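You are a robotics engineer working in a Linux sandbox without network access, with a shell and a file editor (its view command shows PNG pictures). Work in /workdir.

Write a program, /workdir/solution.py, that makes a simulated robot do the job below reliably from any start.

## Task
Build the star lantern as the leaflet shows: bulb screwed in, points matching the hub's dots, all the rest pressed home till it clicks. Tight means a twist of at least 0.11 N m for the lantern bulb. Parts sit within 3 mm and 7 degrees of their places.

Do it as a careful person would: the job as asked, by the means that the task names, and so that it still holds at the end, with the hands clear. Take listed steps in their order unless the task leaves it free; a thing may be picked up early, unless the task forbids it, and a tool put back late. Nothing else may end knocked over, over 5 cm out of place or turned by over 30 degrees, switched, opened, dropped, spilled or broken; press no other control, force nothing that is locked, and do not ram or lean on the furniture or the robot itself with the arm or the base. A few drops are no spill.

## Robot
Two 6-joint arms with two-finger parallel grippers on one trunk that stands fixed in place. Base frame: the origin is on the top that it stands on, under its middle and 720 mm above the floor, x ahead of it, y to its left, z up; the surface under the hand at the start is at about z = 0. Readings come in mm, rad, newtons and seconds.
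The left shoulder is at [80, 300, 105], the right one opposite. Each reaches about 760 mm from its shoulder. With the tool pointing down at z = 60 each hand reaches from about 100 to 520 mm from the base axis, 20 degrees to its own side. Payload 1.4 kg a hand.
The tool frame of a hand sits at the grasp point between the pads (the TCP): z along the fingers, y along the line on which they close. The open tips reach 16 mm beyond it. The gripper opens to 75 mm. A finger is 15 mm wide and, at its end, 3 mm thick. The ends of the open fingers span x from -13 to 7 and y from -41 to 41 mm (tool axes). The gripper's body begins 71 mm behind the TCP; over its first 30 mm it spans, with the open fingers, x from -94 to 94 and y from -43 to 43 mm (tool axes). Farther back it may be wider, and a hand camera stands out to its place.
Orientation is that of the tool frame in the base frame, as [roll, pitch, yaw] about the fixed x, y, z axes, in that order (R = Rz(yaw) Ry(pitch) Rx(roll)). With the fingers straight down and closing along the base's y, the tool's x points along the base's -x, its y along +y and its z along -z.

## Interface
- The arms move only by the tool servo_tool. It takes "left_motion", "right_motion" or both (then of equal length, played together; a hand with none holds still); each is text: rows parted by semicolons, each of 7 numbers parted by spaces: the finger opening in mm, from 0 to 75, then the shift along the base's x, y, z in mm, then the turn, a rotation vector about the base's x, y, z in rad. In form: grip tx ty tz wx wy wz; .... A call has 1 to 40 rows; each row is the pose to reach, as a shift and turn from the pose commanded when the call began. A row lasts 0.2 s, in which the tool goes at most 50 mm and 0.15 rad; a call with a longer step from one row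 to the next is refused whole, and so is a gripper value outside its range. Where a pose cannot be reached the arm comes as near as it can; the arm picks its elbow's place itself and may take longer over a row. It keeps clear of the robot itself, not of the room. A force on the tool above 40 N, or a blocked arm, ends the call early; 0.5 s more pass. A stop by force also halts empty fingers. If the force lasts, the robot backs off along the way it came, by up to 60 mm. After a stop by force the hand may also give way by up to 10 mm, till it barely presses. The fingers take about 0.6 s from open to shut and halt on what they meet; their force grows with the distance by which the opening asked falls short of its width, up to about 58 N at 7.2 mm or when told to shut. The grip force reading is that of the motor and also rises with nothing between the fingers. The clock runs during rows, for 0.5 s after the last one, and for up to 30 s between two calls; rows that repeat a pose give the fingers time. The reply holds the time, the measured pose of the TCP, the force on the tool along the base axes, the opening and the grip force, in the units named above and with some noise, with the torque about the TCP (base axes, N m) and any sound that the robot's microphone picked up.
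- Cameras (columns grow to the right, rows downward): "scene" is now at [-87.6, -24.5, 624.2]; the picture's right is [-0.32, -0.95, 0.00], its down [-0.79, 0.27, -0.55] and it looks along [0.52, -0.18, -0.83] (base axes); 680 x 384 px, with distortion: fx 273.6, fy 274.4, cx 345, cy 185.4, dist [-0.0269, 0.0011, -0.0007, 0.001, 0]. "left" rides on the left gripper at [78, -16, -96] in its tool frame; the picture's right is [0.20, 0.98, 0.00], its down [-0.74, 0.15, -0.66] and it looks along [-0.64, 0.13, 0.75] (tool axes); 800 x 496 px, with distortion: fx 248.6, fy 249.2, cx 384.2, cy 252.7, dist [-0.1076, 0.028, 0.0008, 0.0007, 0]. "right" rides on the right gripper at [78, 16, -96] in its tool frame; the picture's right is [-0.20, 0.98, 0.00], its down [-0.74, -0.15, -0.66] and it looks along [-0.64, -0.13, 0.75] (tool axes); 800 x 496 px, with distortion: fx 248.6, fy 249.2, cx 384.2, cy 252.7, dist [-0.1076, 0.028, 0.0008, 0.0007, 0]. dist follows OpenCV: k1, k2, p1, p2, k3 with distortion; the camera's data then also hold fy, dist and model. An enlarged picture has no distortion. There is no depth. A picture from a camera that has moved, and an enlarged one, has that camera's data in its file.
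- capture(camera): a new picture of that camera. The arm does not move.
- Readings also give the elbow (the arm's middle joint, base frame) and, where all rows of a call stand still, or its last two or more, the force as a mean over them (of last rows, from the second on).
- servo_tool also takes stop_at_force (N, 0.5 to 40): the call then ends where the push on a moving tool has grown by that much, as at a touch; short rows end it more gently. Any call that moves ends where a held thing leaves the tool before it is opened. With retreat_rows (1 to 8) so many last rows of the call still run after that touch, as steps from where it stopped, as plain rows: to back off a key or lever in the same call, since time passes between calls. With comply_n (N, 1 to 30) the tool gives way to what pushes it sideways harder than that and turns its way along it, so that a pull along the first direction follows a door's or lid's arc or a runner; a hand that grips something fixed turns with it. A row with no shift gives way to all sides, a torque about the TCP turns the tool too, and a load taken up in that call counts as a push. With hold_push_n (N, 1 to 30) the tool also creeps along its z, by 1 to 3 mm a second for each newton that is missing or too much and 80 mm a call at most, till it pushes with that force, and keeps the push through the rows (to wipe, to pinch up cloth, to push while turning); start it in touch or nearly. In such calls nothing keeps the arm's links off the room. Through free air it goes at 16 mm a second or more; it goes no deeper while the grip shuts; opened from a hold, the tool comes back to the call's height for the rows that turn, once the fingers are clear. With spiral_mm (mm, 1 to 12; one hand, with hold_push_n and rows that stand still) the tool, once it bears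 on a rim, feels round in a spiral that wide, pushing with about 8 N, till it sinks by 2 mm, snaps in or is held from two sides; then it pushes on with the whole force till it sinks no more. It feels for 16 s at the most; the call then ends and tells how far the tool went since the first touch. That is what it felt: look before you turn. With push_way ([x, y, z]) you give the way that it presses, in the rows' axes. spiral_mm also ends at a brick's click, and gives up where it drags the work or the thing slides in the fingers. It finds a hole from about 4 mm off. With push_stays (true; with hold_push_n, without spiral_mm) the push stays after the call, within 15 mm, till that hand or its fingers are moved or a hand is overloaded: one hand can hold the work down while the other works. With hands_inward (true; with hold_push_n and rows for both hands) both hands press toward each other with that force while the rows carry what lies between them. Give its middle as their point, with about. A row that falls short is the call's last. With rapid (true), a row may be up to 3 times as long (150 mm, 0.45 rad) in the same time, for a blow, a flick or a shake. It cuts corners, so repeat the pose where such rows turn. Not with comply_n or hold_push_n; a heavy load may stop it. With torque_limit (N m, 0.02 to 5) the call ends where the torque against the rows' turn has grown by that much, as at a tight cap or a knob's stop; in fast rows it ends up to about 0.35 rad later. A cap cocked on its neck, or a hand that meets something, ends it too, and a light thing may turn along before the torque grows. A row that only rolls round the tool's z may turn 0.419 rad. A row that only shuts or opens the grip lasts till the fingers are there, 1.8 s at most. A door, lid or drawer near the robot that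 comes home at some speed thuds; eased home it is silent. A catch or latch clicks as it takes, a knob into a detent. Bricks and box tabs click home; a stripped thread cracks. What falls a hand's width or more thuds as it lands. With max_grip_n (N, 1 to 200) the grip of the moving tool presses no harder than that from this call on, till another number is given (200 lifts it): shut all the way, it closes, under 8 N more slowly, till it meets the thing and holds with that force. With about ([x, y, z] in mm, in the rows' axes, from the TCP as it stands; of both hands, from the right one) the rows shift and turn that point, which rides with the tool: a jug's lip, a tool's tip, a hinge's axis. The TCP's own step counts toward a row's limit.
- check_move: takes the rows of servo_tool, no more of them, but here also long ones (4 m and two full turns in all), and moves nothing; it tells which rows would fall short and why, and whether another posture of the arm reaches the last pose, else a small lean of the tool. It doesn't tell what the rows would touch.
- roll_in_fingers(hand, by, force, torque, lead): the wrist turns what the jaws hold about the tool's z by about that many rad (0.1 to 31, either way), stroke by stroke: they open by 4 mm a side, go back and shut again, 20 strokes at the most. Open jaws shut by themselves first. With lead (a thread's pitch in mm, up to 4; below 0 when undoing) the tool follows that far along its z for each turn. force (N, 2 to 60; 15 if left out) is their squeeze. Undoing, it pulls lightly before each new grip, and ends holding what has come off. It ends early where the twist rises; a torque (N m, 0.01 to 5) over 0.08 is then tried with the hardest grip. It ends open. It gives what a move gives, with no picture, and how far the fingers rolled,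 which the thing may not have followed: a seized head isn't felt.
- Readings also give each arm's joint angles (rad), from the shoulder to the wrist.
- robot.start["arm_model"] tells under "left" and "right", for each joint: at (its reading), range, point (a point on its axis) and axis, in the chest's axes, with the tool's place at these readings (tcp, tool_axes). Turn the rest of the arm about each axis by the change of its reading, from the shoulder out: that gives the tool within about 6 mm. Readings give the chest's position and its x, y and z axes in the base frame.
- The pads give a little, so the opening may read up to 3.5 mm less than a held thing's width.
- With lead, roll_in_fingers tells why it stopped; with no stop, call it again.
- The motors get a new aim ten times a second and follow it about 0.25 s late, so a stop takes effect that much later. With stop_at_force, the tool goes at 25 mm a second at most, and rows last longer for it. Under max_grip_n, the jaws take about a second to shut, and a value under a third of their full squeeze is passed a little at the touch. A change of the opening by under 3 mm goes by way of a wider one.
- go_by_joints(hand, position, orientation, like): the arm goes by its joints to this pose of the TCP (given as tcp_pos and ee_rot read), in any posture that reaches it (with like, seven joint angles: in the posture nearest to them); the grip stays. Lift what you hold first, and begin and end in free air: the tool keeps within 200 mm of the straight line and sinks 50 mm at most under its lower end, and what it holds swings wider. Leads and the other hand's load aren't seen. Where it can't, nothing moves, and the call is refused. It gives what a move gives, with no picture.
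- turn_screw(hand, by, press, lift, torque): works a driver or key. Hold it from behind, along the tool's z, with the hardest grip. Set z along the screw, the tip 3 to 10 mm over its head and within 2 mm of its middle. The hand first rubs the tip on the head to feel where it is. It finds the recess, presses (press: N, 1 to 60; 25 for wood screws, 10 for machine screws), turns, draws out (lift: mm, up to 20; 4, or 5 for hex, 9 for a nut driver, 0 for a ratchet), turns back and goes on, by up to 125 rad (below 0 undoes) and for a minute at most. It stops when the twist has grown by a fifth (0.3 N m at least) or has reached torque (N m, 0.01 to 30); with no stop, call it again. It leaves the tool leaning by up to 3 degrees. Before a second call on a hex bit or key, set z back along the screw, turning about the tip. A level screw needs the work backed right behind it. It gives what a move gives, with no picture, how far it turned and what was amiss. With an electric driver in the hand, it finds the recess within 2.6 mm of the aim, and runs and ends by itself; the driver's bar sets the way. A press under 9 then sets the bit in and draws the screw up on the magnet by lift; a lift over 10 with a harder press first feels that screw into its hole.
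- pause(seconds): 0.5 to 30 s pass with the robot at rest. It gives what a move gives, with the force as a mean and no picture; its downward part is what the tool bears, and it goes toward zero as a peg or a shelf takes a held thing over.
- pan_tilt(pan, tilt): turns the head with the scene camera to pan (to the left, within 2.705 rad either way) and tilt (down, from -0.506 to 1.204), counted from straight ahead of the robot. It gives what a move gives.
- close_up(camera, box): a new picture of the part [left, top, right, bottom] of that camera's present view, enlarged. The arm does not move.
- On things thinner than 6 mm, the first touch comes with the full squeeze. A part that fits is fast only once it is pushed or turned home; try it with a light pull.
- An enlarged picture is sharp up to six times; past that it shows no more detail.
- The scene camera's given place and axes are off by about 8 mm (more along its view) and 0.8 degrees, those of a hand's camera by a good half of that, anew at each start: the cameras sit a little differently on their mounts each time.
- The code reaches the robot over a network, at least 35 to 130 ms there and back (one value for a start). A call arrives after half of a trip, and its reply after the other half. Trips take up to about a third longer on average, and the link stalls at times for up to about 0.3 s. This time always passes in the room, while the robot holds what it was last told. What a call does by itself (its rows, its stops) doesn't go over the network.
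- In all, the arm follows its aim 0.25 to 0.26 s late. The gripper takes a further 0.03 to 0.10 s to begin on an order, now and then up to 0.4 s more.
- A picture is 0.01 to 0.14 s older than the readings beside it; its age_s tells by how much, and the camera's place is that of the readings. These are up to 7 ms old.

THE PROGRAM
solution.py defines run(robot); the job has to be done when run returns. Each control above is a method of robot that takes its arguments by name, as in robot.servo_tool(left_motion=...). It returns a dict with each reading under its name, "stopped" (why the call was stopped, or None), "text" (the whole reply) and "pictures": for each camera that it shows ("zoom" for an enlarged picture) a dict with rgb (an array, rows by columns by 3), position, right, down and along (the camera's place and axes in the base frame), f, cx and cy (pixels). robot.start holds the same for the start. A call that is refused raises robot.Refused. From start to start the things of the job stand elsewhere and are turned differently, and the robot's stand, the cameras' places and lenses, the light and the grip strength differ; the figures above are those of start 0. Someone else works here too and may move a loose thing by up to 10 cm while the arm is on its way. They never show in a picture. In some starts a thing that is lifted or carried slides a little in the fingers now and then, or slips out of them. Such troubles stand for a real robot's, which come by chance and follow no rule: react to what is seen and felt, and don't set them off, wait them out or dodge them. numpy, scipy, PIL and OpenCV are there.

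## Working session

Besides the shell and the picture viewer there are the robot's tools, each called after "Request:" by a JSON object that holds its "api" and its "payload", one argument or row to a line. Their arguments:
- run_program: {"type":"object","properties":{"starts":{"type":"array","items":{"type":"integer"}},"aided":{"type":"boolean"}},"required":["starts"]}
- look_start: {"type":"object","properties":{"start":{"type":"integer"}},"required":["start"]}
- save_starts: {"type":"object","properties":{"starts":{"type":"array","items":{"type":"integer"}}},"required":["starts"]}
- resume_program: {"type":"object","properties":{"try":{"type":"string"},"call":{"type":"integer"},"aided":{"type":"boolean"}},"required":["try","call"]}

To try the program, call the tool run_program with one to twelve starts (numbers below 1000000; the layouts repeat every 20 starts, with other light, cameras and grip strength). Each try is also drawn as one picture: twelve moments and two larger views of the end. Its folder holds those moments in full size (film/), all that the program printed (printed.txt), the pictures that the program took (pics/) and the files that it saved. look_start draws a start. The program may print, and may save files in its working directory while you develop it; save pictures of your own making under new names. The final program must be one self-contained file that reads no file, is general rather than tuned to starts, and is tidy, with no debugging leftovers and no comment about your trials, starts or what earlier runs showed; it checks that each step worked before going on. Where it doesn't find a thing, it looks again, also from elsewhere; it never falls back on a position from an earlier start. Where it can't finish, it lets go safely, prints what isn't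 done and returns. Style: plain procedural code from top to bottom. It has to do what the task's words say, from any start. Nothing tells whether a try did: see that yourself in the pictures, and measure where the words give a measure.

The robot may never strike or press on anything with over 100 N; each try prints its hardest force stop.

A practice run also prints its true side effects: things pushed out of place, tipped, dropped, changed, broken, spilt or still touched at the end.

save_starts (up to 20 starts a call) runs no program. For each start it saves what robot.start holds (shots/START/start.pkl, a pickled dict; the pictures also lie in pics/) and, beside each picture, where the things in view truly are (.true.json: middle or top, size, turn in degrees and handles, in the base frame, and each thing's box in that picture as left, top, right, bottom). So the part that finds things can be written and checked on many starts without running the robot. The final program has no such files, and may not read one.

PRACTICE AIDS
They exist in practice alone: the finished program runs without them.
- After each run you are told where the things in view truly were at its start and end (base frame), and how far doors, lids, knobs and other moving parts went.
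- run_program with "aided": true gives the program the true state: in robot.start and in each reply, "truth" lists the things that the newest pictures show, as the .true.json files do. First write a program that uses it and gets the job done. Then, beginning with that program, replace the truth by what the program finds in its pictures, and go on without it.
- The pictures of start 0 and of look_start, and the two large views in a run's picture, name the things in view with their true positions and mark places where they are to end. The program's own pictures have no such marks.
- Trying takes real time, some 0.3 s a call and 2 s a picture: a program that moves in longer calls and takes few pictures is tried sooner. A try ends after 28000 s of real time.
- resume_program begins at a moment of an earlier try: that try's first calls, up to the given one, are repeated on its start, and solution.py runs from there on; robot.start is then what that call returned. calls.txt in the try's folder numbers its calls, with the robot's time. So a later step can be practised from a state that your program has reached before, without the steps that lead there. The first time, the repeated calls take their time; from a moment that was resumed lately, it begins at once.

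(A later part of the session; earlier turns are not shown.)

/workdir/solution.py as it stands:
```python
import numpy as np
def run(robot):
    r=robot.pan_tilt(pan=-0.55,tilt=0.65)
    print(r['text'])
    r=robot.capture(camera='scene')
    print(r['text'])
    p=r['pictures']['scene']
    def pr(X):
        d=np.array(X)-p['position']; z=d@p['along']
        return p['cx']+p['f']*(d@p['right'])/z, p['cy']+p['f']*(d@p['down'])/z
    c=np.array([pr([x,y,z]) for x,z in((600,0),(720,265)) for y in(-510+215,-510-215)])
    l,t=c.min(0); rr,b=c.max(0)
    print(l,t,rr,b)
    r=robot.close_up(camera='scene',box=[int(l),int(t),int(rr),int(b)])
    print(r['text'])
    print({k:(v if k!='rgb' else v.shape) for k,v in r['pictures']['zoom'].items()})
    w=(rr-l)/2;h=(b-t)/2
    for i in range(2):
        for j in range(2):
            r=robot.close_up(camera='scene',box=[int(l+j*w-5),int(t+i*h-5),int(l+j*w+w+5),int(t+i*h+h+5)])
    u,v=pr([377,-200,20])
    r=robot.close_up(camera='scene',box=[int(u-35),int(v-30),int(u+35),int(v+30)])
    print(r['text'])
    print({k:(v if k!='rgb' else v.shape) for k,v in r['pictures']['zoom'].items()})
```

Request:
{"api": "run_program", "payload": {
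  "starts": [1]
}}

```text
start 1: the program ran to its end; ended at 2 s after 8 calls; force stops 0; side effects: none; picture: runs/003_start1/film.png
truly, at the start (base frame, mm): red star point middle [177.0, -148.0, 13.0], turned 89.0 degrees; yellow star point middle [481.0, 27.0, 22.0], turned 26.0 degrees; yellow star point middle [322.0, 155.0, 22.0], turned -70.0 degrees; green star point middle [521.0, 226.0, 13.0], turned -170.0 degrees; green star point middle [346.0, -55.0, 22.0], turned 111.0 degrees; lantern bulb middle [174.0, -371.0, 17.0], turned 81.0 degrees; short battery middle [534.0, -451.0, 24.0], turned 40.0 degrees; short battery middle [510.0, -484.0, 24.0], turned -13.0 degrees; locking ring middle [438.0, -350.0, 19.0], turned -49.0 degrees; lantern dome middle [452.0, -595.0, 37.0], turned -121.0 degrees; tassel middle [197.0, -233.0, 9.0], turned -148.0 degrees; tassel middle [265.0, -234.0, 18.0], turned -15.0 degrees; hanging loop middle [276.0, -530.0, 30.0], turned -90.0 degrees; lantern hub middle [377.0, -200.0, 19.0], turned -90.0 degrees; black project board middle [385.0, -200.0, 15.0], turned -90.0 degrees
truly, at the end (base frame, mm): red star point middle [177.0, -148.0, 13.0], turned 89.0 degrees; yellow star point middle [481.0, 27.0, 22.0], turned 26.0 degrees; yellow star point middle [322.0, 155.0, 22.0], turned -70.0 degrees; green star point middle [521.0, 226.0, 13.0], turned -170.0 degrees; green star point middle [346.0, -55.0, 22.0], turned 111.0 degrees; lantern bulb middle [174.0, -371.0, 17.0], turned 81.0 degrees; short battery middle [534.0, -451.0, 24.0], turned 40.0 degrees; short battery middle [510.0, -484.0, 24.0], turned -13.0 degrees; locking ring middle [438.0, -350.0, 19.0], turned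 -49.0 degrees; lantern dome middle [452.0, -595.0, 37.0], turned -121.0 degrees; tassel middle [197.0, -233.0, 9.0], turned -148.0 degrees; tassel middle [265.0, -234.0, 18.0], turned -15.0 degrees; hanging loop middle [276.0, -530.0, 30.0], turned -90.0 degrees; lantern hub middle [377.0, -200.0, 19.0], turned -90.0 degrees; black project board middle [385.0, -200.0, 15.0], turned -90.0 degrees
time: 1.3
left_tcp_pos: [398.8, 294.1, 119.5]
left_ee_rot: [-3.129, -0.005, -3.138]
left_ft_force: [-0.5, -0.2, -0.1]
left_moment: [0.03, -0.01, -0.01]
left_finger_gap: 75.0
left_grasp_force: 0.1
left_joint angles: [0.009, 0.438, 0.0, 1.311, 1.398, 1.559, 0.012]
left_elbow: [191.8, 298.9, 344.0]
right_tcp_pos: [160.5, -541.7, 123.9]
right_ee_rot: [-3.133, -0.003, 3.136]
right_ft_force: [-0.2, 0.6, -0.9]
right_moment: [-0.02, -0.02, 0.0]
right_finger_gap: 75.0
right_grasp_force: 0.1
right_joint angles: [-1.028, 0.031, 0.0, 1.799, 1.306, 1.578, -1.023]
right_elbow: [75.1, -324.0, 368.8]
chest position: [-0.3, -0.0, 105.1]
chest axes: [[1.0, 0.0, 0.0], [0.0, 1.0, 0.0], [0.0, 0.0, 1.0]]
head pan, tilt: [-0.548, 0.651]
taken
267.05348782482383 86.03998254314675 409.82153420466057 216.94642423691312
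2.96 times; it has an f, cx and cy of its own
{'position': array([-78.8, -49.6, 653.1]), 'right': array([-0.5213, -0.8533,  0.    ]), 'down': array([-0.5169,  0.3158, -0.7957]), 'along': array([ 0.679 , -0.4148, -0.6057]), 'f': 979.6, 'cx': 361.0, 'cy': 294.3, 'age_s': 0.013, 'rgb': (385, 680, 3)}
6.35 times; it has an f, cx and cy of its own
{'position': array([-78.8, -49.6, 653.1]), 'right': array([-0.5213, -0.8533,  0.    ]), 'down': array([-0.5169,  0.3158, -0.7957]), 'along': array([ 0.679 , -0.4148, -0.6057]), 'f': 2102.5, 'cx': 646.9, 'cy': -422.5, 'age_s': 0.018, 'rgb': (385, 680, 3)}
```

```bash
cd /workdir; ls -R runs/003_start1; cat runs/003_start1/calls.txt; cd runs/003_start1/pics; python3 -c "
import cv2,glob,numpy as np
f=sorted(glob.glob('*zoom*.png'));print(f)
ims=[cv2.imread(x) for x in f]
cv2.imwrite('/workdir/pics/a.png',cv2.resize(np.vstack([np.hstack(ims[1:3]),np.hstack(ims[3:5])]),None,fx=1.45,fy=1.45,interpolation=cv2.INTER_CUBIC))
cv2.imwrite('/workdir/pics/b.png',np.vstack([ims[0],ims[5]]))
"
```

```text
runs/003_start1:
calls.txt
film
film.png
pics
printed.txt
solution.py

runs/003_start1/film:
00_0s.png
01_0s.png
02_0s.png
03_1s.png
04_1s.png
05_1s.png
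06_1s.png
07_1s.png
08_1s.png
09_2s.png
10_2s.png
11_2s.png

runs/003_start1/pics:
000_left.json
000_left.png
000_right.json
000_right.png
000_scene.json
000_scene.png
002_scene.json
002_scene.png
003_zoom.json
003_zoom.png
004_zoom.json
004_zoom.png
005_zoom.json
005_zoom.png
006_zoom.json
006_zoom.png
007_zoom.json
007_zoom.png
008_zoom.json
008_zoom.png
1 1.3 s pan_tilt
2 1.5 s capture
3 1.6 s close_up
4 1.8 s close_up
5 1.9 s close_up
6 2.1 s close_up
7 2.2 s close_up
8 2.4 s close_up
['003_zoom.png', '004_zoom.png', '005_zoom.png', '006_zoom.png', '007_zoom.png', '008_zoom.png']
```

View /workdir/pics/a.png

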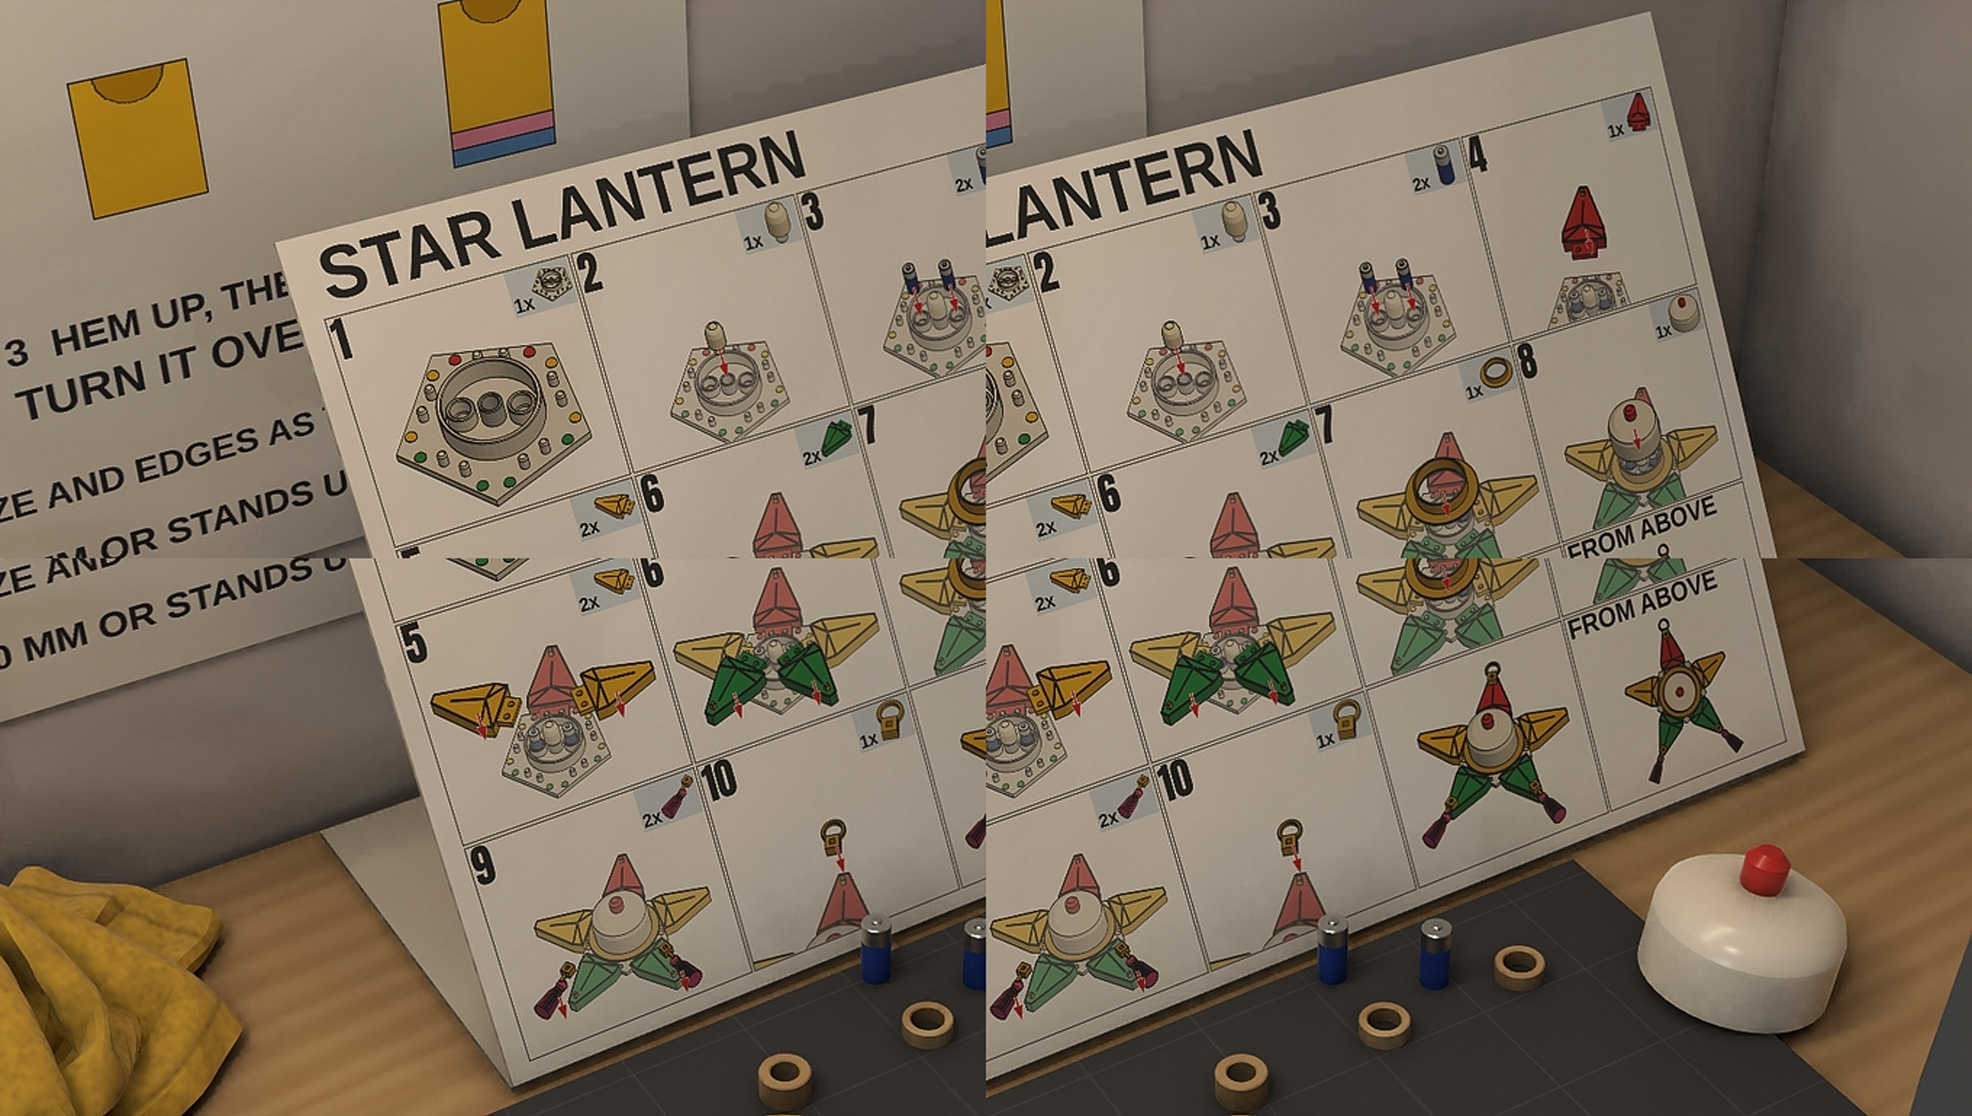

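View /workdir/pics/b.png

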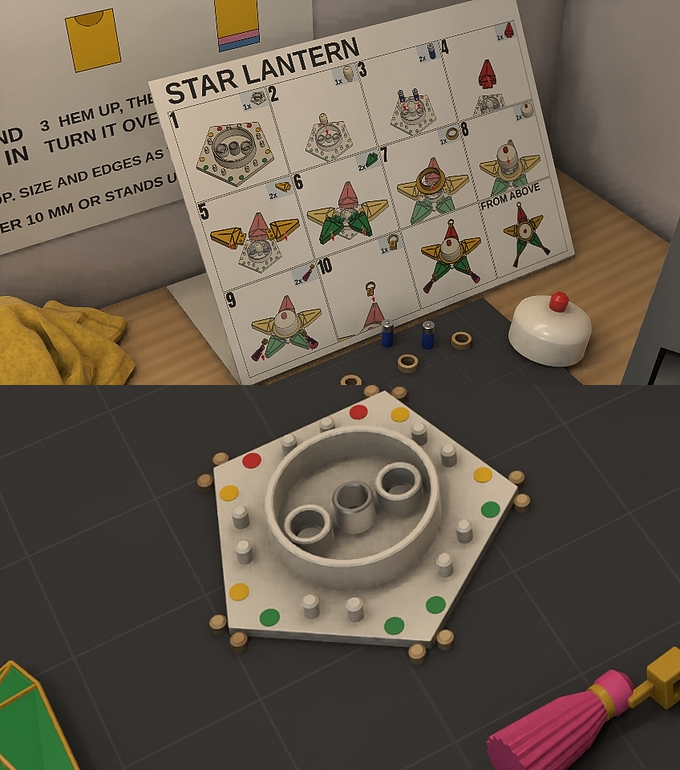

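View /workdir/runs/003_start1/film.png

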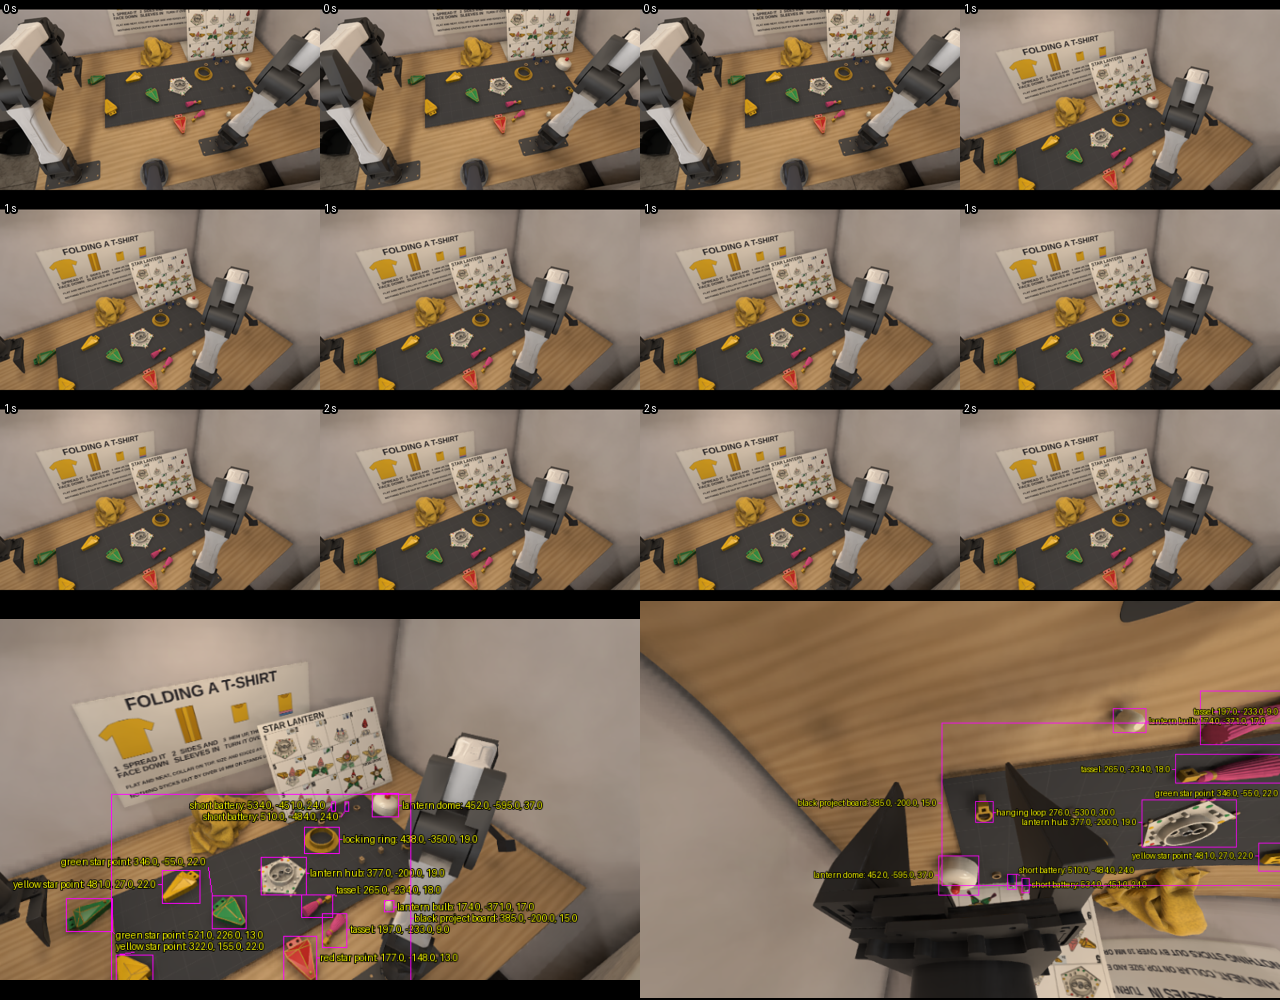

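```bash
mkdir -p /workdir/dev; cd /workdir; cat > dev/xlib.py <<'E'
import time, pickle, math
import numpy as np, cv2
from scipy.spatial.transform import Rotation as Rot
def rv(v): return Rot.from_rotvec(np.asarray(v,float)).as_matrix()
def lg(R): return Rot.from_matrix(R).as_rotvec()
DOWN=np.diag([-1.,1,-1])
def down(yaw,tilt=0): return rv([0,0,np.radians(yaw)])@rv([0,np.radians(tilt),0])@DOWN
class X:
    def __init__(s,robot):
        s.robot=robot; s.r=robot.start; s.grip={h:s.r[h+'_finger_gap'] for h in('left','right')}; s.log=[]
    def pose(s,h): return np.array(s.r[h+'_tcp_pos']),Rot.from_euler('xyz',s.r[h+'_ee_rot']).as_matrix()
    def show(s,h,tag=''):
        r=s.r; p,R=s.pose(h)
        print(tag,'t',r['time'],p,np.degrees(lg(R@DOWN.T)).round(1),'F',r[h+'_ft_force'],'M',r[h+'_moment'],'gap',r[h+'_finger_gap'],r[h+'_grasp_force'],'stop',r['stopped'])
    def rows(s,h,rows,**k):
        t=time.time()
        s.r=s.robot.servo_tool(**{h+'_motion':';'.join(' '.join('%.4f'%v for v in x) for x in rows)},**k)
        s.grip[h]=rows[-1][0]
        s.dt=time.time()-t
        return s.r
    def rel(s,h,d,w=(0,0,0),grip=None,step=30,hold=1,**k):
        d=np.array(d,float);w=np.array(w,float); g=s.grip[h] if grip is None else grip
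        n=int(max(1,np.ceil(np.linalg.norm(d)/step),np.ceil(np.linalg.norm(w)/0.14)))
        return s.rows(h,[[g,*(d*min(1,i/n)),*(w*min(1,i/n))] for i in range(1,n+1+hold)],**k)
    def go(s,h,p,R=None,**k):
        p0,R0=s.pose(h)
        return s.rel(h,np.array(p)-p0,lg(R@R0.T) if R is not None else (0,0,0),**k)
    def cap(s,c,tag=''):
        r=s.robot.capture(camera=c); p=r['pictures'][c]; s.log.append((tag,c,p,{k:v for k,v in s.r.items() if k not in('pictures','arm_model')},r.get('truth'))); return p
    def zoom(s,c,box,tag=''):
        r=s.robot.close_up(camera=c,box=[int(round(b)) for b in box]); p=r['pictures']['zoom']; s.log.append((tag,'zoom_'+c,p,{k:v for k,v in s.r.items() if k not in('pictures','arm_model')},r.get('truth'))); return p
    def save(s): pickle.dump(s.log,open('log.pkl','wb'))
def proj(p,P):
    d=np.asarray(P,float)-p['position']; z=d@p['along']; x=d@p['right']/z; y=d@p['down']/z
    if 'dist' in p:
        k1,k2,p1,p2,_=p['dist']; r2=x*x+y*y; k=1+k1*r2+k2*r2*r2
        x,y=x*k+2*p1*x*y+p2*(r2+2*x*x),y*k+p1*(r2+2*y*y)+2*p2*x*y
    return np.stack([p['cx']+p['f']*x,p['cy']+p.get('fy',p['f'])*y],-1)
E
cat > dev/e1.py <<'E'
def run(robot):
    x=X(robot); h='right'
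    print([k for k in robot.start])
    x.go(h,[377,-200,125],down(0)); x.show(h); print(x.r['text'],x.dt,list(x.r['pictures']))
    x.go(h,[377,-200,70],down(0)); x.show(h)
    t=time.time();p=x.cap(h);print('cap',time.time()-t)
    u,v=proj(p,[377,-200,20])
    t=time.time();z=x.zoom(h,[u-150,v-90,u+150,v+90]);print('zoom',time.time()-t,z['f'],z['rgb'].shape)
    for P,w in (([346,-55,22],110),([265,-234,18],100),([276,-530,30],60),([438,-350,19],130),([174,-371,17],50)):
        x.go(h,[x.pose(h)[0][0],x.pose(h)[0][1],110],down(0))
        x.go(h,[max(P[0],200),P[1],110],down(0))
        x.go(h,[max(P[0],200),P[1],P[2]+55],down(0)); x.show(h)
        p=x.cap(h)
        u,v=proj(p,P)
        z=x.zoom(h,[u-w,v-w*.62,u+w,v+w*.62])
    x.go(h,[250,-400,120],down(0))
    x.rel(h,[0,0,0],grip=0,hold=4); x.show(h)
    p=x.cap(h)
    x.zoom(h,[284,190,484,314])
    p=x.cap('scene'); u,v=proj(p,x.pose(h)[0]); x.zoom('scene',[u-70,v-50,u+70,v+30])
    x.save()
E
cat dev/xlib.py dev/e1.py > solution.py
```

```text
(no output)
```

Request:
{"api": "run_program", "payload": {
  "starts": [1],
  "aided": true
}}

```text
start 1: the program ran to its end; ended at 35 s after 35 calls; force stops 0; side effects: none; picture: runs/004_start1/film.png
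truly, at the start (base frame, mm): red star point middle [177.0, -148.0, 13.0], turned 89.0 degrees; yellow star point middle [481.0, 27.0, 22.0], turned 26.0 degrees; yellow star point middle [322.0, 155.0, 22.0], turned -70.0 degrees; green star point middle [521.0, 226.0, 13.0], turned -170.0 degrees; green star point middle [346.0, -55.0, 22.0], turned 111.0 degrees; lantern bulb middle [174.0, -371.0, 17.0], turned 81.0 degrees; short battery middle [534.0, -451.0, 24.0], turned 40.0 degrees; short battery middle [510.0, -484.0, 24.0], turned -13.0 degrees; locking ring middle [438.0, -350.0, 19.0], turned -49.0 degrees; lantern dome middle [452.0, -595.0, 37.0], turned -121.0 degrees; tassel middle [197.0, -233.0, 9.0], turned -148.0 degrees; tassel middle [265.0, -234.0, 18.0], turned -15.0 degrees; hanging loop middle [276.0, -530.0, 30.0], turned -90.0 degrees; lantern hub middle [377.0, -200.0, 19.0], turned -90.0 degrees; black project board middle [385.0, -200.0, 15.0], turned -90.0 degrees
truly, at the end (base frame, mm): red star point middle [177.0, -148.0, 13.0], turned 89.0 degrees; yellow star point middle [481.0, 27.0, 22.0], turned 26.0 degrees; yellow star point middle [322.0, 155.0, 22.0], turned -70.0 degrees; green star point middle [521.0, 226.0, 13.0], turned -170.0 degrees; green star point middle [346.0, -55.0, 22.0], turned 111.0 degrees; lantern bulb middle [174.0, -371.0, 17.0], turned 81.0 degrees; short battery middle [534.0, -451.0, 24.0], turned 40.0 degrees; short battery middle [510.0, -484.0, 24.0], turned -13.0 degrees; locking ring middle [438.0, -350.0, 19.0], turned -49.0 degrees; lantern dome middle [452.0, -595.0, 37.0], turned -121.0 degrees; tassel middle [197.0, -233.0, 9.0], turned -148.0 degrees; tassel middle [265.0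, -234.0, 18.0], turned -15.0 degrees; hanging loop middle [276.0, -530.0, 30.0], turned -90.0 degrees; lantern hub middle [377.0, -200.0, 19.0], turned -90.0 degrees; black project board middle [385.0, -200.0, 15.0], turned -90.0 degrees; star lantern leaflet middle [653.0, -510.0, 133.0], turned -90.0 degrees
['stopped', 'text', 'time', 'left_tcp_pos', 'left_ee_rot', 'left_ft_force', 'left_moment', 'left_finger_gap', 'left_grasp_force', 'left_joint angles', 'left_elbow', 'right_tcp_pos', 'right_ee_rot', 'right_ft_force', 'right_moment', 'right_finger_gap', 'right_grasp_force', 'right_joint angles', 'right_elbow', 'chest position', 'chest axes', 'head pan, tilt', 'truth', 'pictures', 'arm_model']
 t 3.6 [ 378.1 -199.3  124.9] [ 0.8 -0.5  0.2] F [-5.7, -2.1, -2.7] M [0.05, -0.06, 0.01] gap 75.0 0.0 stop None
time: 3.6
left_tcp_pos: [398.8, 294.2, 119.5]
left_ee_rot: [-3.129, -0.005, -3.138]
left_ft_force: [-0.5, -0.2, -0.1]
left_moment: [0.03, -0.01, -0.01]
left_finger_gap: 75.0
left_grasp_force: 0.1
left_joint angles: [0.009, 0.438, 0.0, 1.311, 1.398, 1.559, 0.012]
left_elbow: [191.8, 298.9, 344.0]
right_tcp_pos: [378.1, -199.3, 124.9]
right_ee_rot: [3.128, 0.009, -3.138]
right_ft_force: [-5.7, -2.1, -2.7]
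right_moment: [0.05, -0.06, 0.01]
right_finger_gap: 75.0
right_grasp_force: 0.0
right_joint angles: [0.267, 0.394, 0.0, 1.349, 1.386, 1.56, 0.264]
right_elbow: [177.0, -268.1, 348.9]
right joints allow a turn about the tool's z of: [1.745, -2.443]
chest position: [-0.3, -0.0, 105.1]
chest axes: [[1.0, 0.0, 0.0], [0.0, 1.0, 0.0], [0.0, 0.0, 1.0]]
head pan, tilt: [-0.202, 0.946] 2.9156687259674072 []
 t 4.9 [ 378.5 -200.    76.7] [-0.2 -0.2 -0.3] F [-0.3, 0.2, 2.1] M [0.03, 0.08, -0.01] gap 75.0 0.1 stop None
cap 1.5064716339111328
zoom 1.176438570022583 615.0 (499, 800, 3)
 t 9.6 [346.2 -54.2  83.1] [ 0.4 -0.3 -0. ] F [0.7, -0.3, 1.6] M [0.0, 0.09, 0.02] gap 75.0 0.0 stop None
 t 14.4 [ 262.2 -236.4   74.1] [-0.4  0.5  0. ] F [3.0, 1.2, 1.7] M [-0.03, 0.04, 0.01] gap 75.0 0.1 stop None
 t 20.1 [ 275.  -529.1   89.9] [0.5 0.2 0.1] F [-0.7, 0.7, 0.5] M [0.03, 0.08, 0.02] gap 75.0 0.0 stop None
 t 25.3 [ 439.4 -349.4   78. ] [ 0.1 -0.2 -0.3] F [1.2, -1.7, 1.9] M [0.08, 0.07, 0.02] gap 75.0 0.0 stop None
 t 30.7 [ 194.8 -371.5   74. ] [ 0.1  0.9 -0.1] F [2.9, -0.1, 1.5] M [-0.02, 0.06, -0.03] gap 75.0 0.1 stop None
 t 34.5 [ 250.6 -401.3  115.9] [-0.3 -0.5  0.3] F [-1.8, 1.5, -2.1] M [-0.04, -0.03, -0.05] gap 0.0 38.9 stop None
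```

```bash
cd /workdir; ls runs/*/ | tail -12; ls runs/004*/pics
```

```text
pics
printed.txt
solution.py

runs/004_start1/:
calls.txt
film
film.png
log.pkl
pics
printed.txt
solution.py
000_left.json
000_left.png
000_right.json
000_right.png
000_scene.json
000_scene.png
003_right.json
003_right.png
004_zoom.json
004_zoom.png
009_right.json
009_right.png
010_zoom.json
010_zoom.png
015_right.json
015_right.png
016_zoom.json
016_zoom.png
021_right.json
021_right.png
022_zoom.json
022_zoom.png
027_right.json
027_right.png
028_zoom.json
028_zoom.png
033_right.json
033_right.png
034_zoom.json
034_zoom.png
038_right.json
038_right.png
039_zoom.json
039_zoom.png
040_scene.json
040_scene.png
041_zoom.json
041_zoom.png
```

```bash
cd /workdir; cat > dev/mont.py <<'E'
import sys,cv2,numpy as np
# mont.py out cols scale files...
out,cols,sc=sys.argv[1],int(sys.argv[2]),float(sys.argv[3])
ims=[cv2.imread(f) for f in sys.argv[4:]]
H=max(i.shape[0] for i in ims);W=max(i.shape[1] for i in ims)
ims=[cv2.copyMakeBorder(i,0,H-i.shape[0],0,W-i.shape[1],cv2.BORDER_CONSTANT) for i in ims]
for i,f in zip(ims,sys.argv[4:]): cv2.putText(i,f.split('/')[-1][:-4],(4,18),0,0.6,(0,255,255),1)
while len(ims)%cols: ims.append(ims[0]*0)
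m=np.vstack([np.hstack(ims[i:i+cols]) for i in range(0,len(ims),cols)])
cv2.imwrite(out,cv2.resize(m,None,fx=sc,fy=sc,interpolation=cv2.INTER_AREA if sc<1 else cv2.INTER_CUBIC))
E
cd runs/004_start1/pics; python3 /workdir/dev/mont.py /workdir/pics/a.png 2 1 003_right.png 004_zoom.png 009_right.png 010_zoom.png 016_zoom.png 022_zoom.png;  python3 /workdir/dev/mont.py /workdir/pics/b.png 2 1 028_zoom.png 034_zoom.png 038_right.png 039_zoom.png 041_zoom.png 021_right.png
```

```text
(no output)
```

View /workdir/pics/a.png

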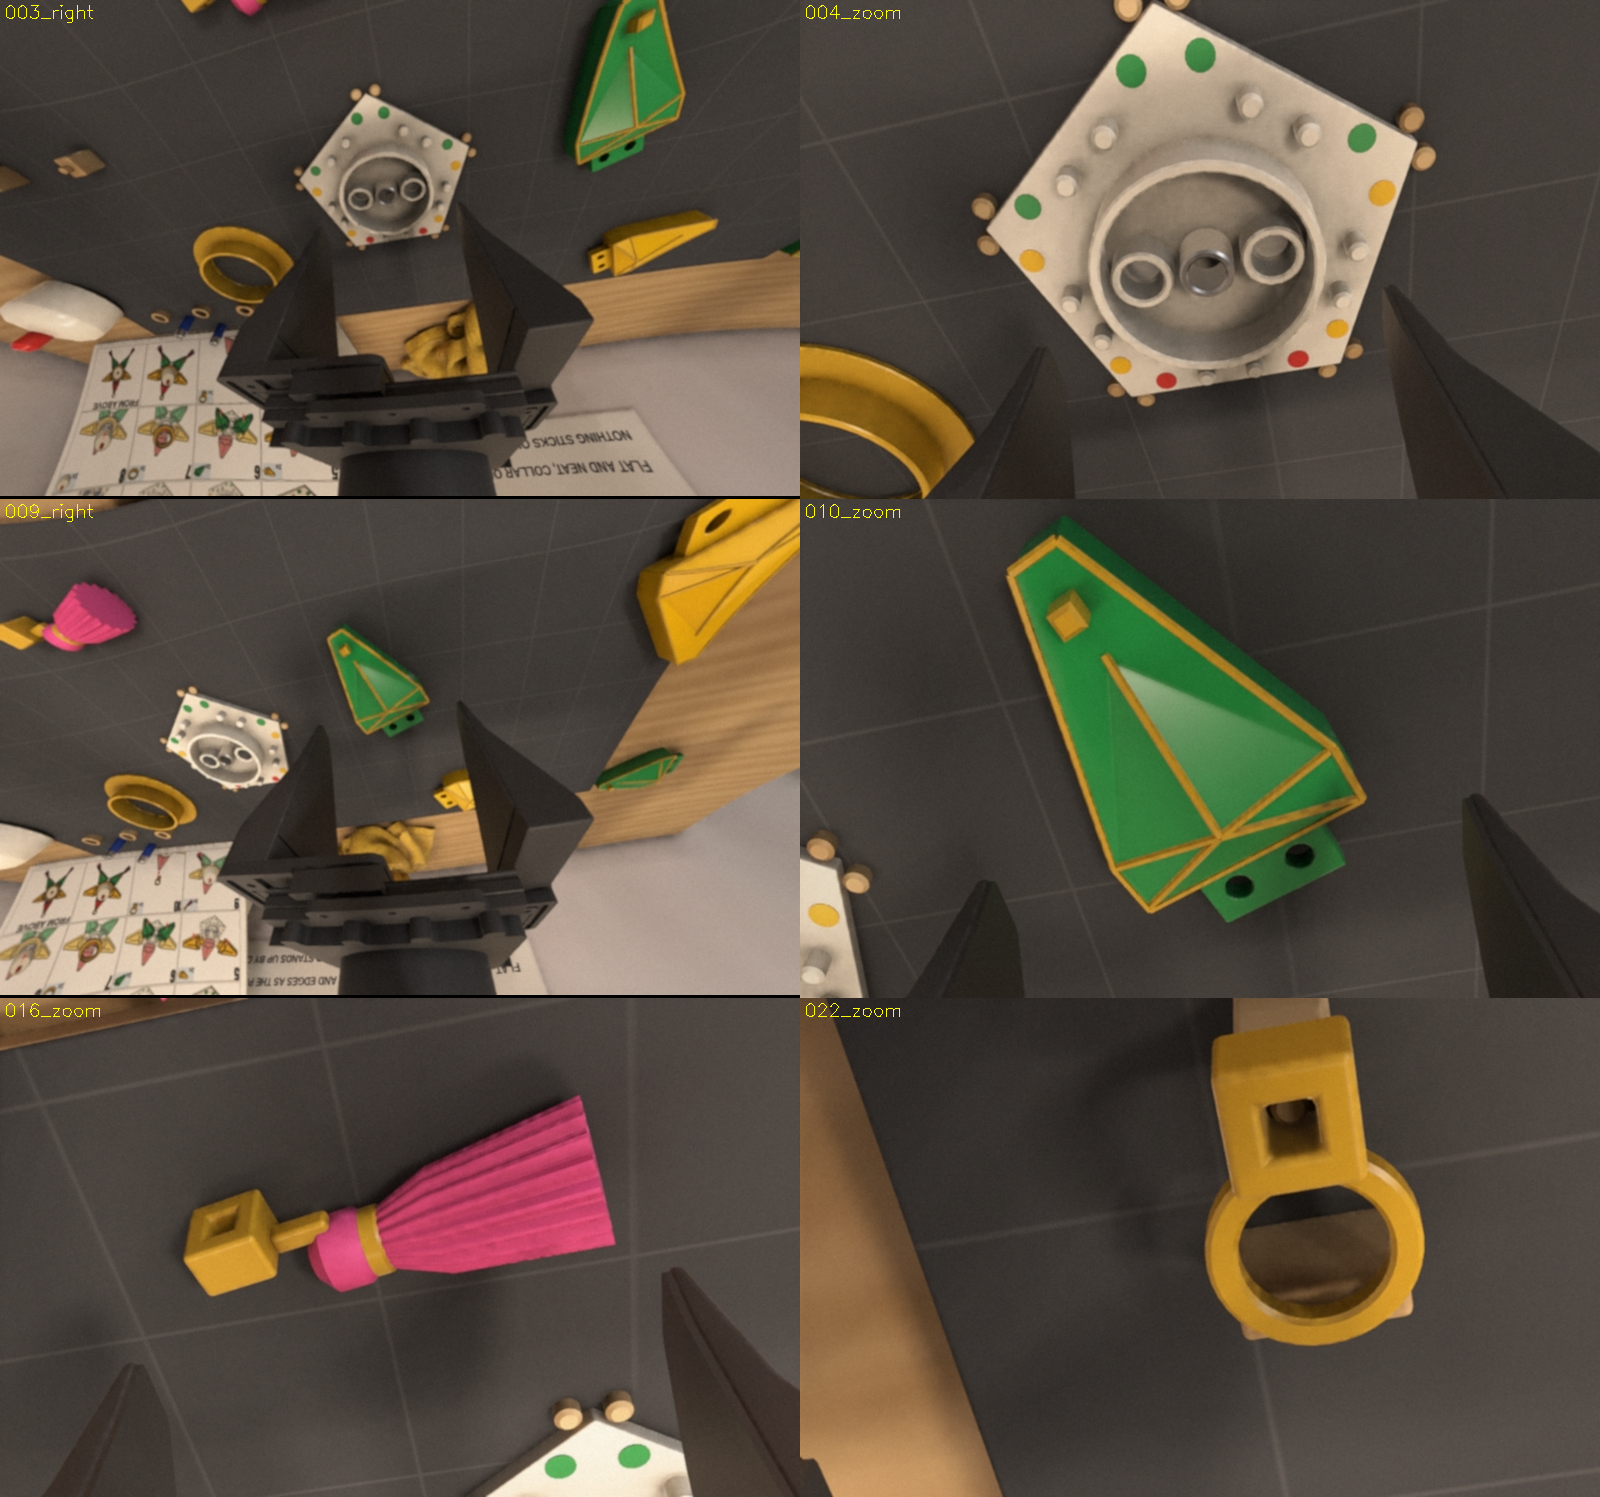

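View /workdir/pics/b.png

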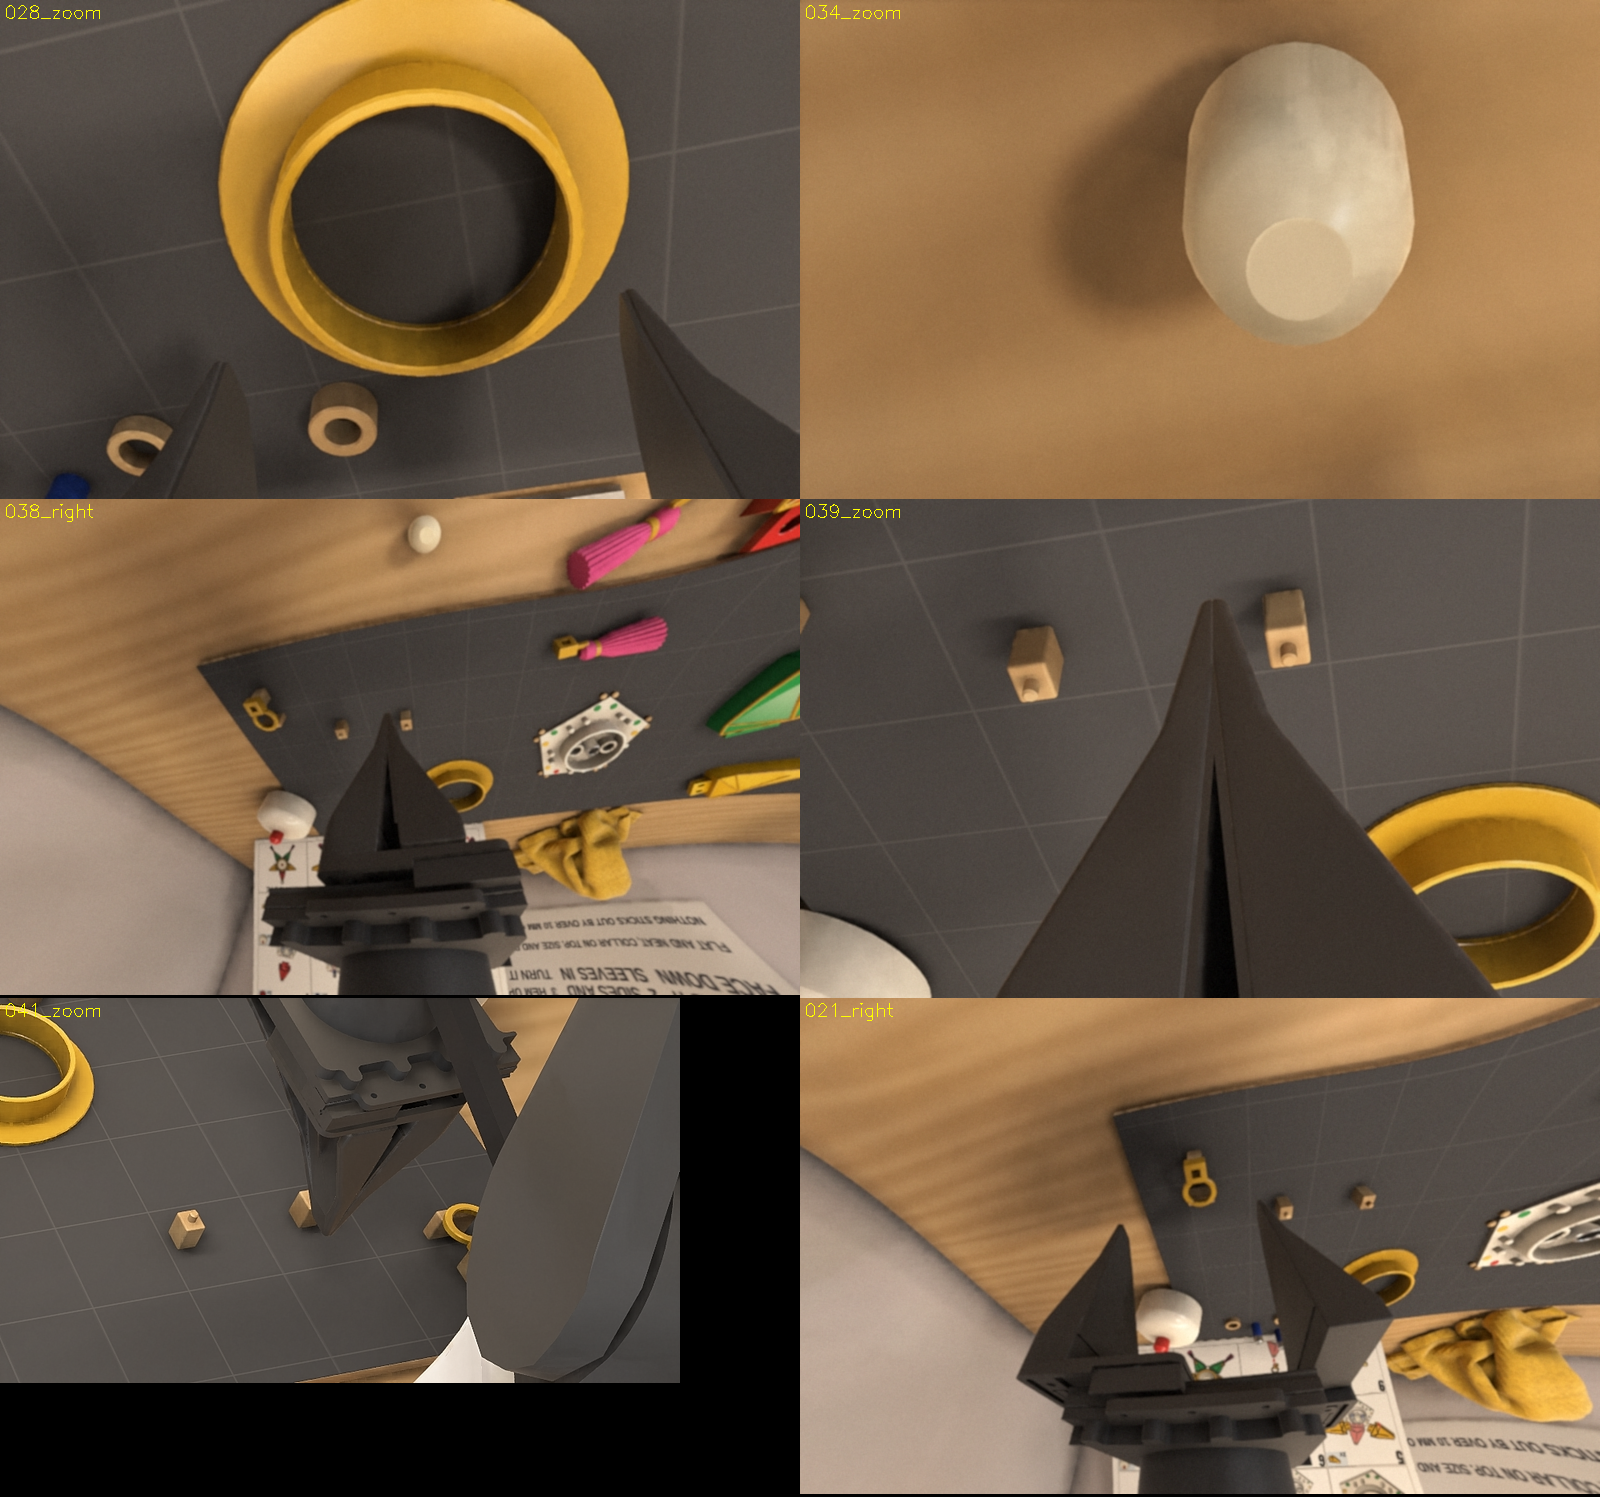

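```bash
cd /workdir; cat >> dev/xlib.py <<'E'
LO=np.array([-2.58,-1.535,0.035,-1.535,0.035,-2.059]); HI=np.array([2.58,2.059,3.054,1.535,3.106,2.059])
def base(h): return np.array([60.,300 if h=='left' else -300,105.1])
def qread(r,h):
    q=np.array(r[h+'_joint angles'])[[0,1,3,4,5,6]]
    if h=='left': q=np.array([-q[0],q[1],q[2],q[3],q[4],q[5]])
    return q
def fk(h,q):
    Z=rv([0,0,q[0]]); a=q[1]+q[2]; b=a+q[3]
    w=np.array([20+264*np.sin(q[1])+252.24*np.sin(a-.2402)+74.1*np.sin(b),0,264*np.cos(q[1])+252.24*np.cos(a-.2402)+74.1*np.cos(b)])
    s=-1 if h=='left' else 1
    R=Z@rv([0,b,0])@rv([s*(q[4]-np.pi/2),0,0])@rv([0,0,s*q[5]])
    return base(h)+Z@w+R@[44,0,166.2],R
def ik(h,p,R):
    w=p-R@[44,0,166.2]-base(h); q0=np.arctan2(w[1],w[0]); M=rv([0,0,-q0])@R
    b=np.arctan2(M[0,2],M[2,2])%(2*np.pi); q4=-np.arcsin(M[1,2]); q5=np.arctan2(M[1,0],M[1,1])
    x=np.hypot(w[0],w[1])-20-74.1*np.sin(b); z=w[2]-74.1*np.cos(b); c=(x*x+z*z-264**2-252.24**2)/(2*264*252.24)
    if abs(c)>1: return None
    e=np.arccos(c); q1=np.arctan2(x,z)-np.arctan2(252.24*np.sin(e),264+252.24*np.cos(e)); s=-1 if h=='left' else 1
    return np.array([q0,q1,e+.2402,b-q1-e-.2402,s*q4+np.pi/2,s*q5])
def ok(h,p,R,m=0.05):
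    q=ik(h,np.array(p,float),R)
    return q is not None and (q>LO+m).all() and (q<HI-m).all() and q[2]>0.5
E
python3 - <<'E'
import sys; sys.path.insert(0,'/workdir/dev')
from xlib import *
for s in (0,1,5,10):
    d=pickle.load(open(f'/workdir/shots/{s}/start.pkl','rb'))
    for h in('left','right'):
        q=qread(d,h);p,R=fk(h,q); R0=Rot.from_euler('xyz',d[h+'_ee_rot']).as_matrix()
        print(h,(p-d[h+'_tcp_pos']).round(1),np.degrees(lg(R@R0.T)).round(2),(ik(h,np.array(d[h+'_tcp_pos']),R0)-q).round(3))
L=pickle.load(open('/workdir/runs/004_start1/log.pkl','rb'))
for t,c,p,d,tr in L[::2]:
    h='right';q=qread(d,h);p_,R=fk(h,q); R0=Rot.from_euler('xyz',d[h+'_ee_rot']).as_matrix()
    print(h,(p_-d[h+'_tcp_pos']).round(1),np.degrees(lg(R@R0.T)).round(2), (R0.T@(p['position']-d[h+'_tcp_pos'])).round(1),(R0.T@p['along']).round(3))
for s in range(0,20,3):
    d=pickle.load(open(f'/workdir/shots/{s}/start.pkl','rb'))
    for c,p in d['pictures'].items():
        if c=='left': continue
        o=''
        if c!='scene':
            R0=Rot.from_euler('xyz',d[c+'_ee_rot']).as_matrix(); o=(R0.T@(p['position']-d[c+'_tcp_pos'])).round(1),(R0.T@p['along']).round(3)
        print(s,c,p['rgb'].shape,p['f'],p['fy'],p['cx'],p['cy'],p['dist'][:2],o if c!='scene' else p['position'])
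E
```

```text
left [-0.1 -0.1  0. ] [-0.01  0.03 -0.03] [ 0.    -0.     0.001 -0.001  0.     0.   ]
right [ 0.4  0.1 -0.5] [-0.06  0.03  0.04] [-0.001 -0.002  0.001  0.001 -0.001 -0.   ]
left [-0.3  0.1  0.2] [ 0.05  0.03 -0.03] [ 0.     0.001 -0.    -0.001 -0.001  0.   ]
right [-0.   0.1  0.1] [0.   0.01 0.03] [-0.     0.     0.    -0.001 -0.     0.   ]
left [-0.1 -0.3  0.3] [-0.06  0.03 -0.03] [ 0.    -0.     0.002 -0.002  0.001  0.   ]
right [-0.2  0.1 -0.3] [ 0.06  0.04 -0.03] [ 0.    -0.001 -0.    -0.    -0.    -0.   ]
left [ 0.1 -0.  -0. ] [ 0.05  0.03 -0.03] [ 0.001 -0.001  0.001 -0.001 -0.001  0.   ]
right [-0.1 -0.   0.3] [ 0.04 -0.01 -0.15] [ 0.001 -0.001  0.002 -0.002  0.001 -0.002]
right [-0.5  0.2  0.4] [0.05 0.03 0.15] [ 79.   16.2 -96.6] [-0.643 -0.132  0.755]
right [-0.1  0.3  0. ] [0.09 0.02 0.02] [ 79.   16.7 -96.5] [-0.643 -0.132  0.754]
right [ 0.3 -0.2  0.3] [ 0.02 -0.13 -0.14] [ 79.1  16.8 -96.5] [-0.643 -0.133  0.754]
right [-0.4  0.3 -0.2] [0.03 0.09 0.02] [ 79.   16.9 -96.1] [-0.643 -0.133  0.755]
right [-0.3  0.2 -0.4] [0.   0.13 0.03] [ 79.2  16.8 -96.6] [-0.642 -0.133  0.755]
right [-0.8 -0.2 -0. ] [-0.    0.18 -0.02] [ 79.1  16.5 -96.4] [-0.642 -0.133  0.755]
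right [-0.3 -0.2  0. ] [-0.01  0.06 -0.15] [ 78.9  16.7 -96.5] [-0.642 -0.133  0.755]
right [-0.3 -0.2  0. ] [-0.01  0.06 -0.15] [ 326.4  384.4 -516.3] [-0.564 -0.117  0.817]
0 scene (384, 680, 3) 273.6 274.4 345.0 185.4 [-0.0269  0.0011] [-87.6 -24.5 624.2]
0 right (496, 800, 3) 248.6 249.2 384.2 252.7 [-0.1076  0.028 ] (array([ 78.5,  15.4, -96.2]), array([-0.642, -0.134,  0.755]))
3 scene (384, 680, 3) 286.9 287.7 345.0 185.4 [-0.0269  0.0011] [-82.3 -19.5 628.5]
3 right (496, 800, 3) 248.6 249.2 384.2 252.7 [-0.1076  0.028 ] (array([ 78.7,  15.8, -96.4]), array([-0.643, -0.133,  0.754]))
6 scene (384, 680, 3) 305.6 306.5 345.0 185.4 [-0.0269  0.0011] [-86.7 -21.  623.9]
6 right (496, 800, 3) 248.6 249.2 384.2 252.7 [-0.1076  0.028 ] (array([ 78.8,  16.6, -96.2]), array([-0.643, -0.135,  0.754]))
9 scene (384, 680, 3) 314.6 315.5 345.0 185.4 [-0.0269  0.0011] [-80.2  -6.7 628.3]
9 right (496, 800, 3) 248.6 249.2 384.2 252.7 [-0.1076  0.028 ] (array([ 77.7,  15.7, -96.3]), array([-0.644, -0.133,  0.754]))
12 scene (384, 680, 3) 288.9 289.7 345.0 185.4 [-0.0269  0.0011] [-85.8 -29.3 628. ]
12 right (496, 800, 3) 248.6 249.2 384.2 252.7 [-0.1076  0.028 ] (array([ 77.9,  16.5, -96.5]), array([-0.643, -0.133,  0.754]))
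15 scene (384, 680, 3) 289.4 290.2 345.0 185.4 [-0.0269  0.0011] [-80.7 -24.9 632.3]
15 right (496, 800, 3) 248.6 249.2 384.2 252.7 [-0.1076  0.028 ] (array([ 77.2,  15.7, -96.2]), array([-0.643, -0.133,  0.755]))
18 scene (384, 680, 3) 297.7 298.5 345.0 185.4 [-0.0269  0.0011] [-88.7 -30.5 625.4]
18 right (496, 800, 3) 248.6 249.2 384.2 252.7 [-0.1076  0.028 ] (array([ 79.4,  16.9, -96.5]), array([-0.643, -0.133,  0.755]))
```

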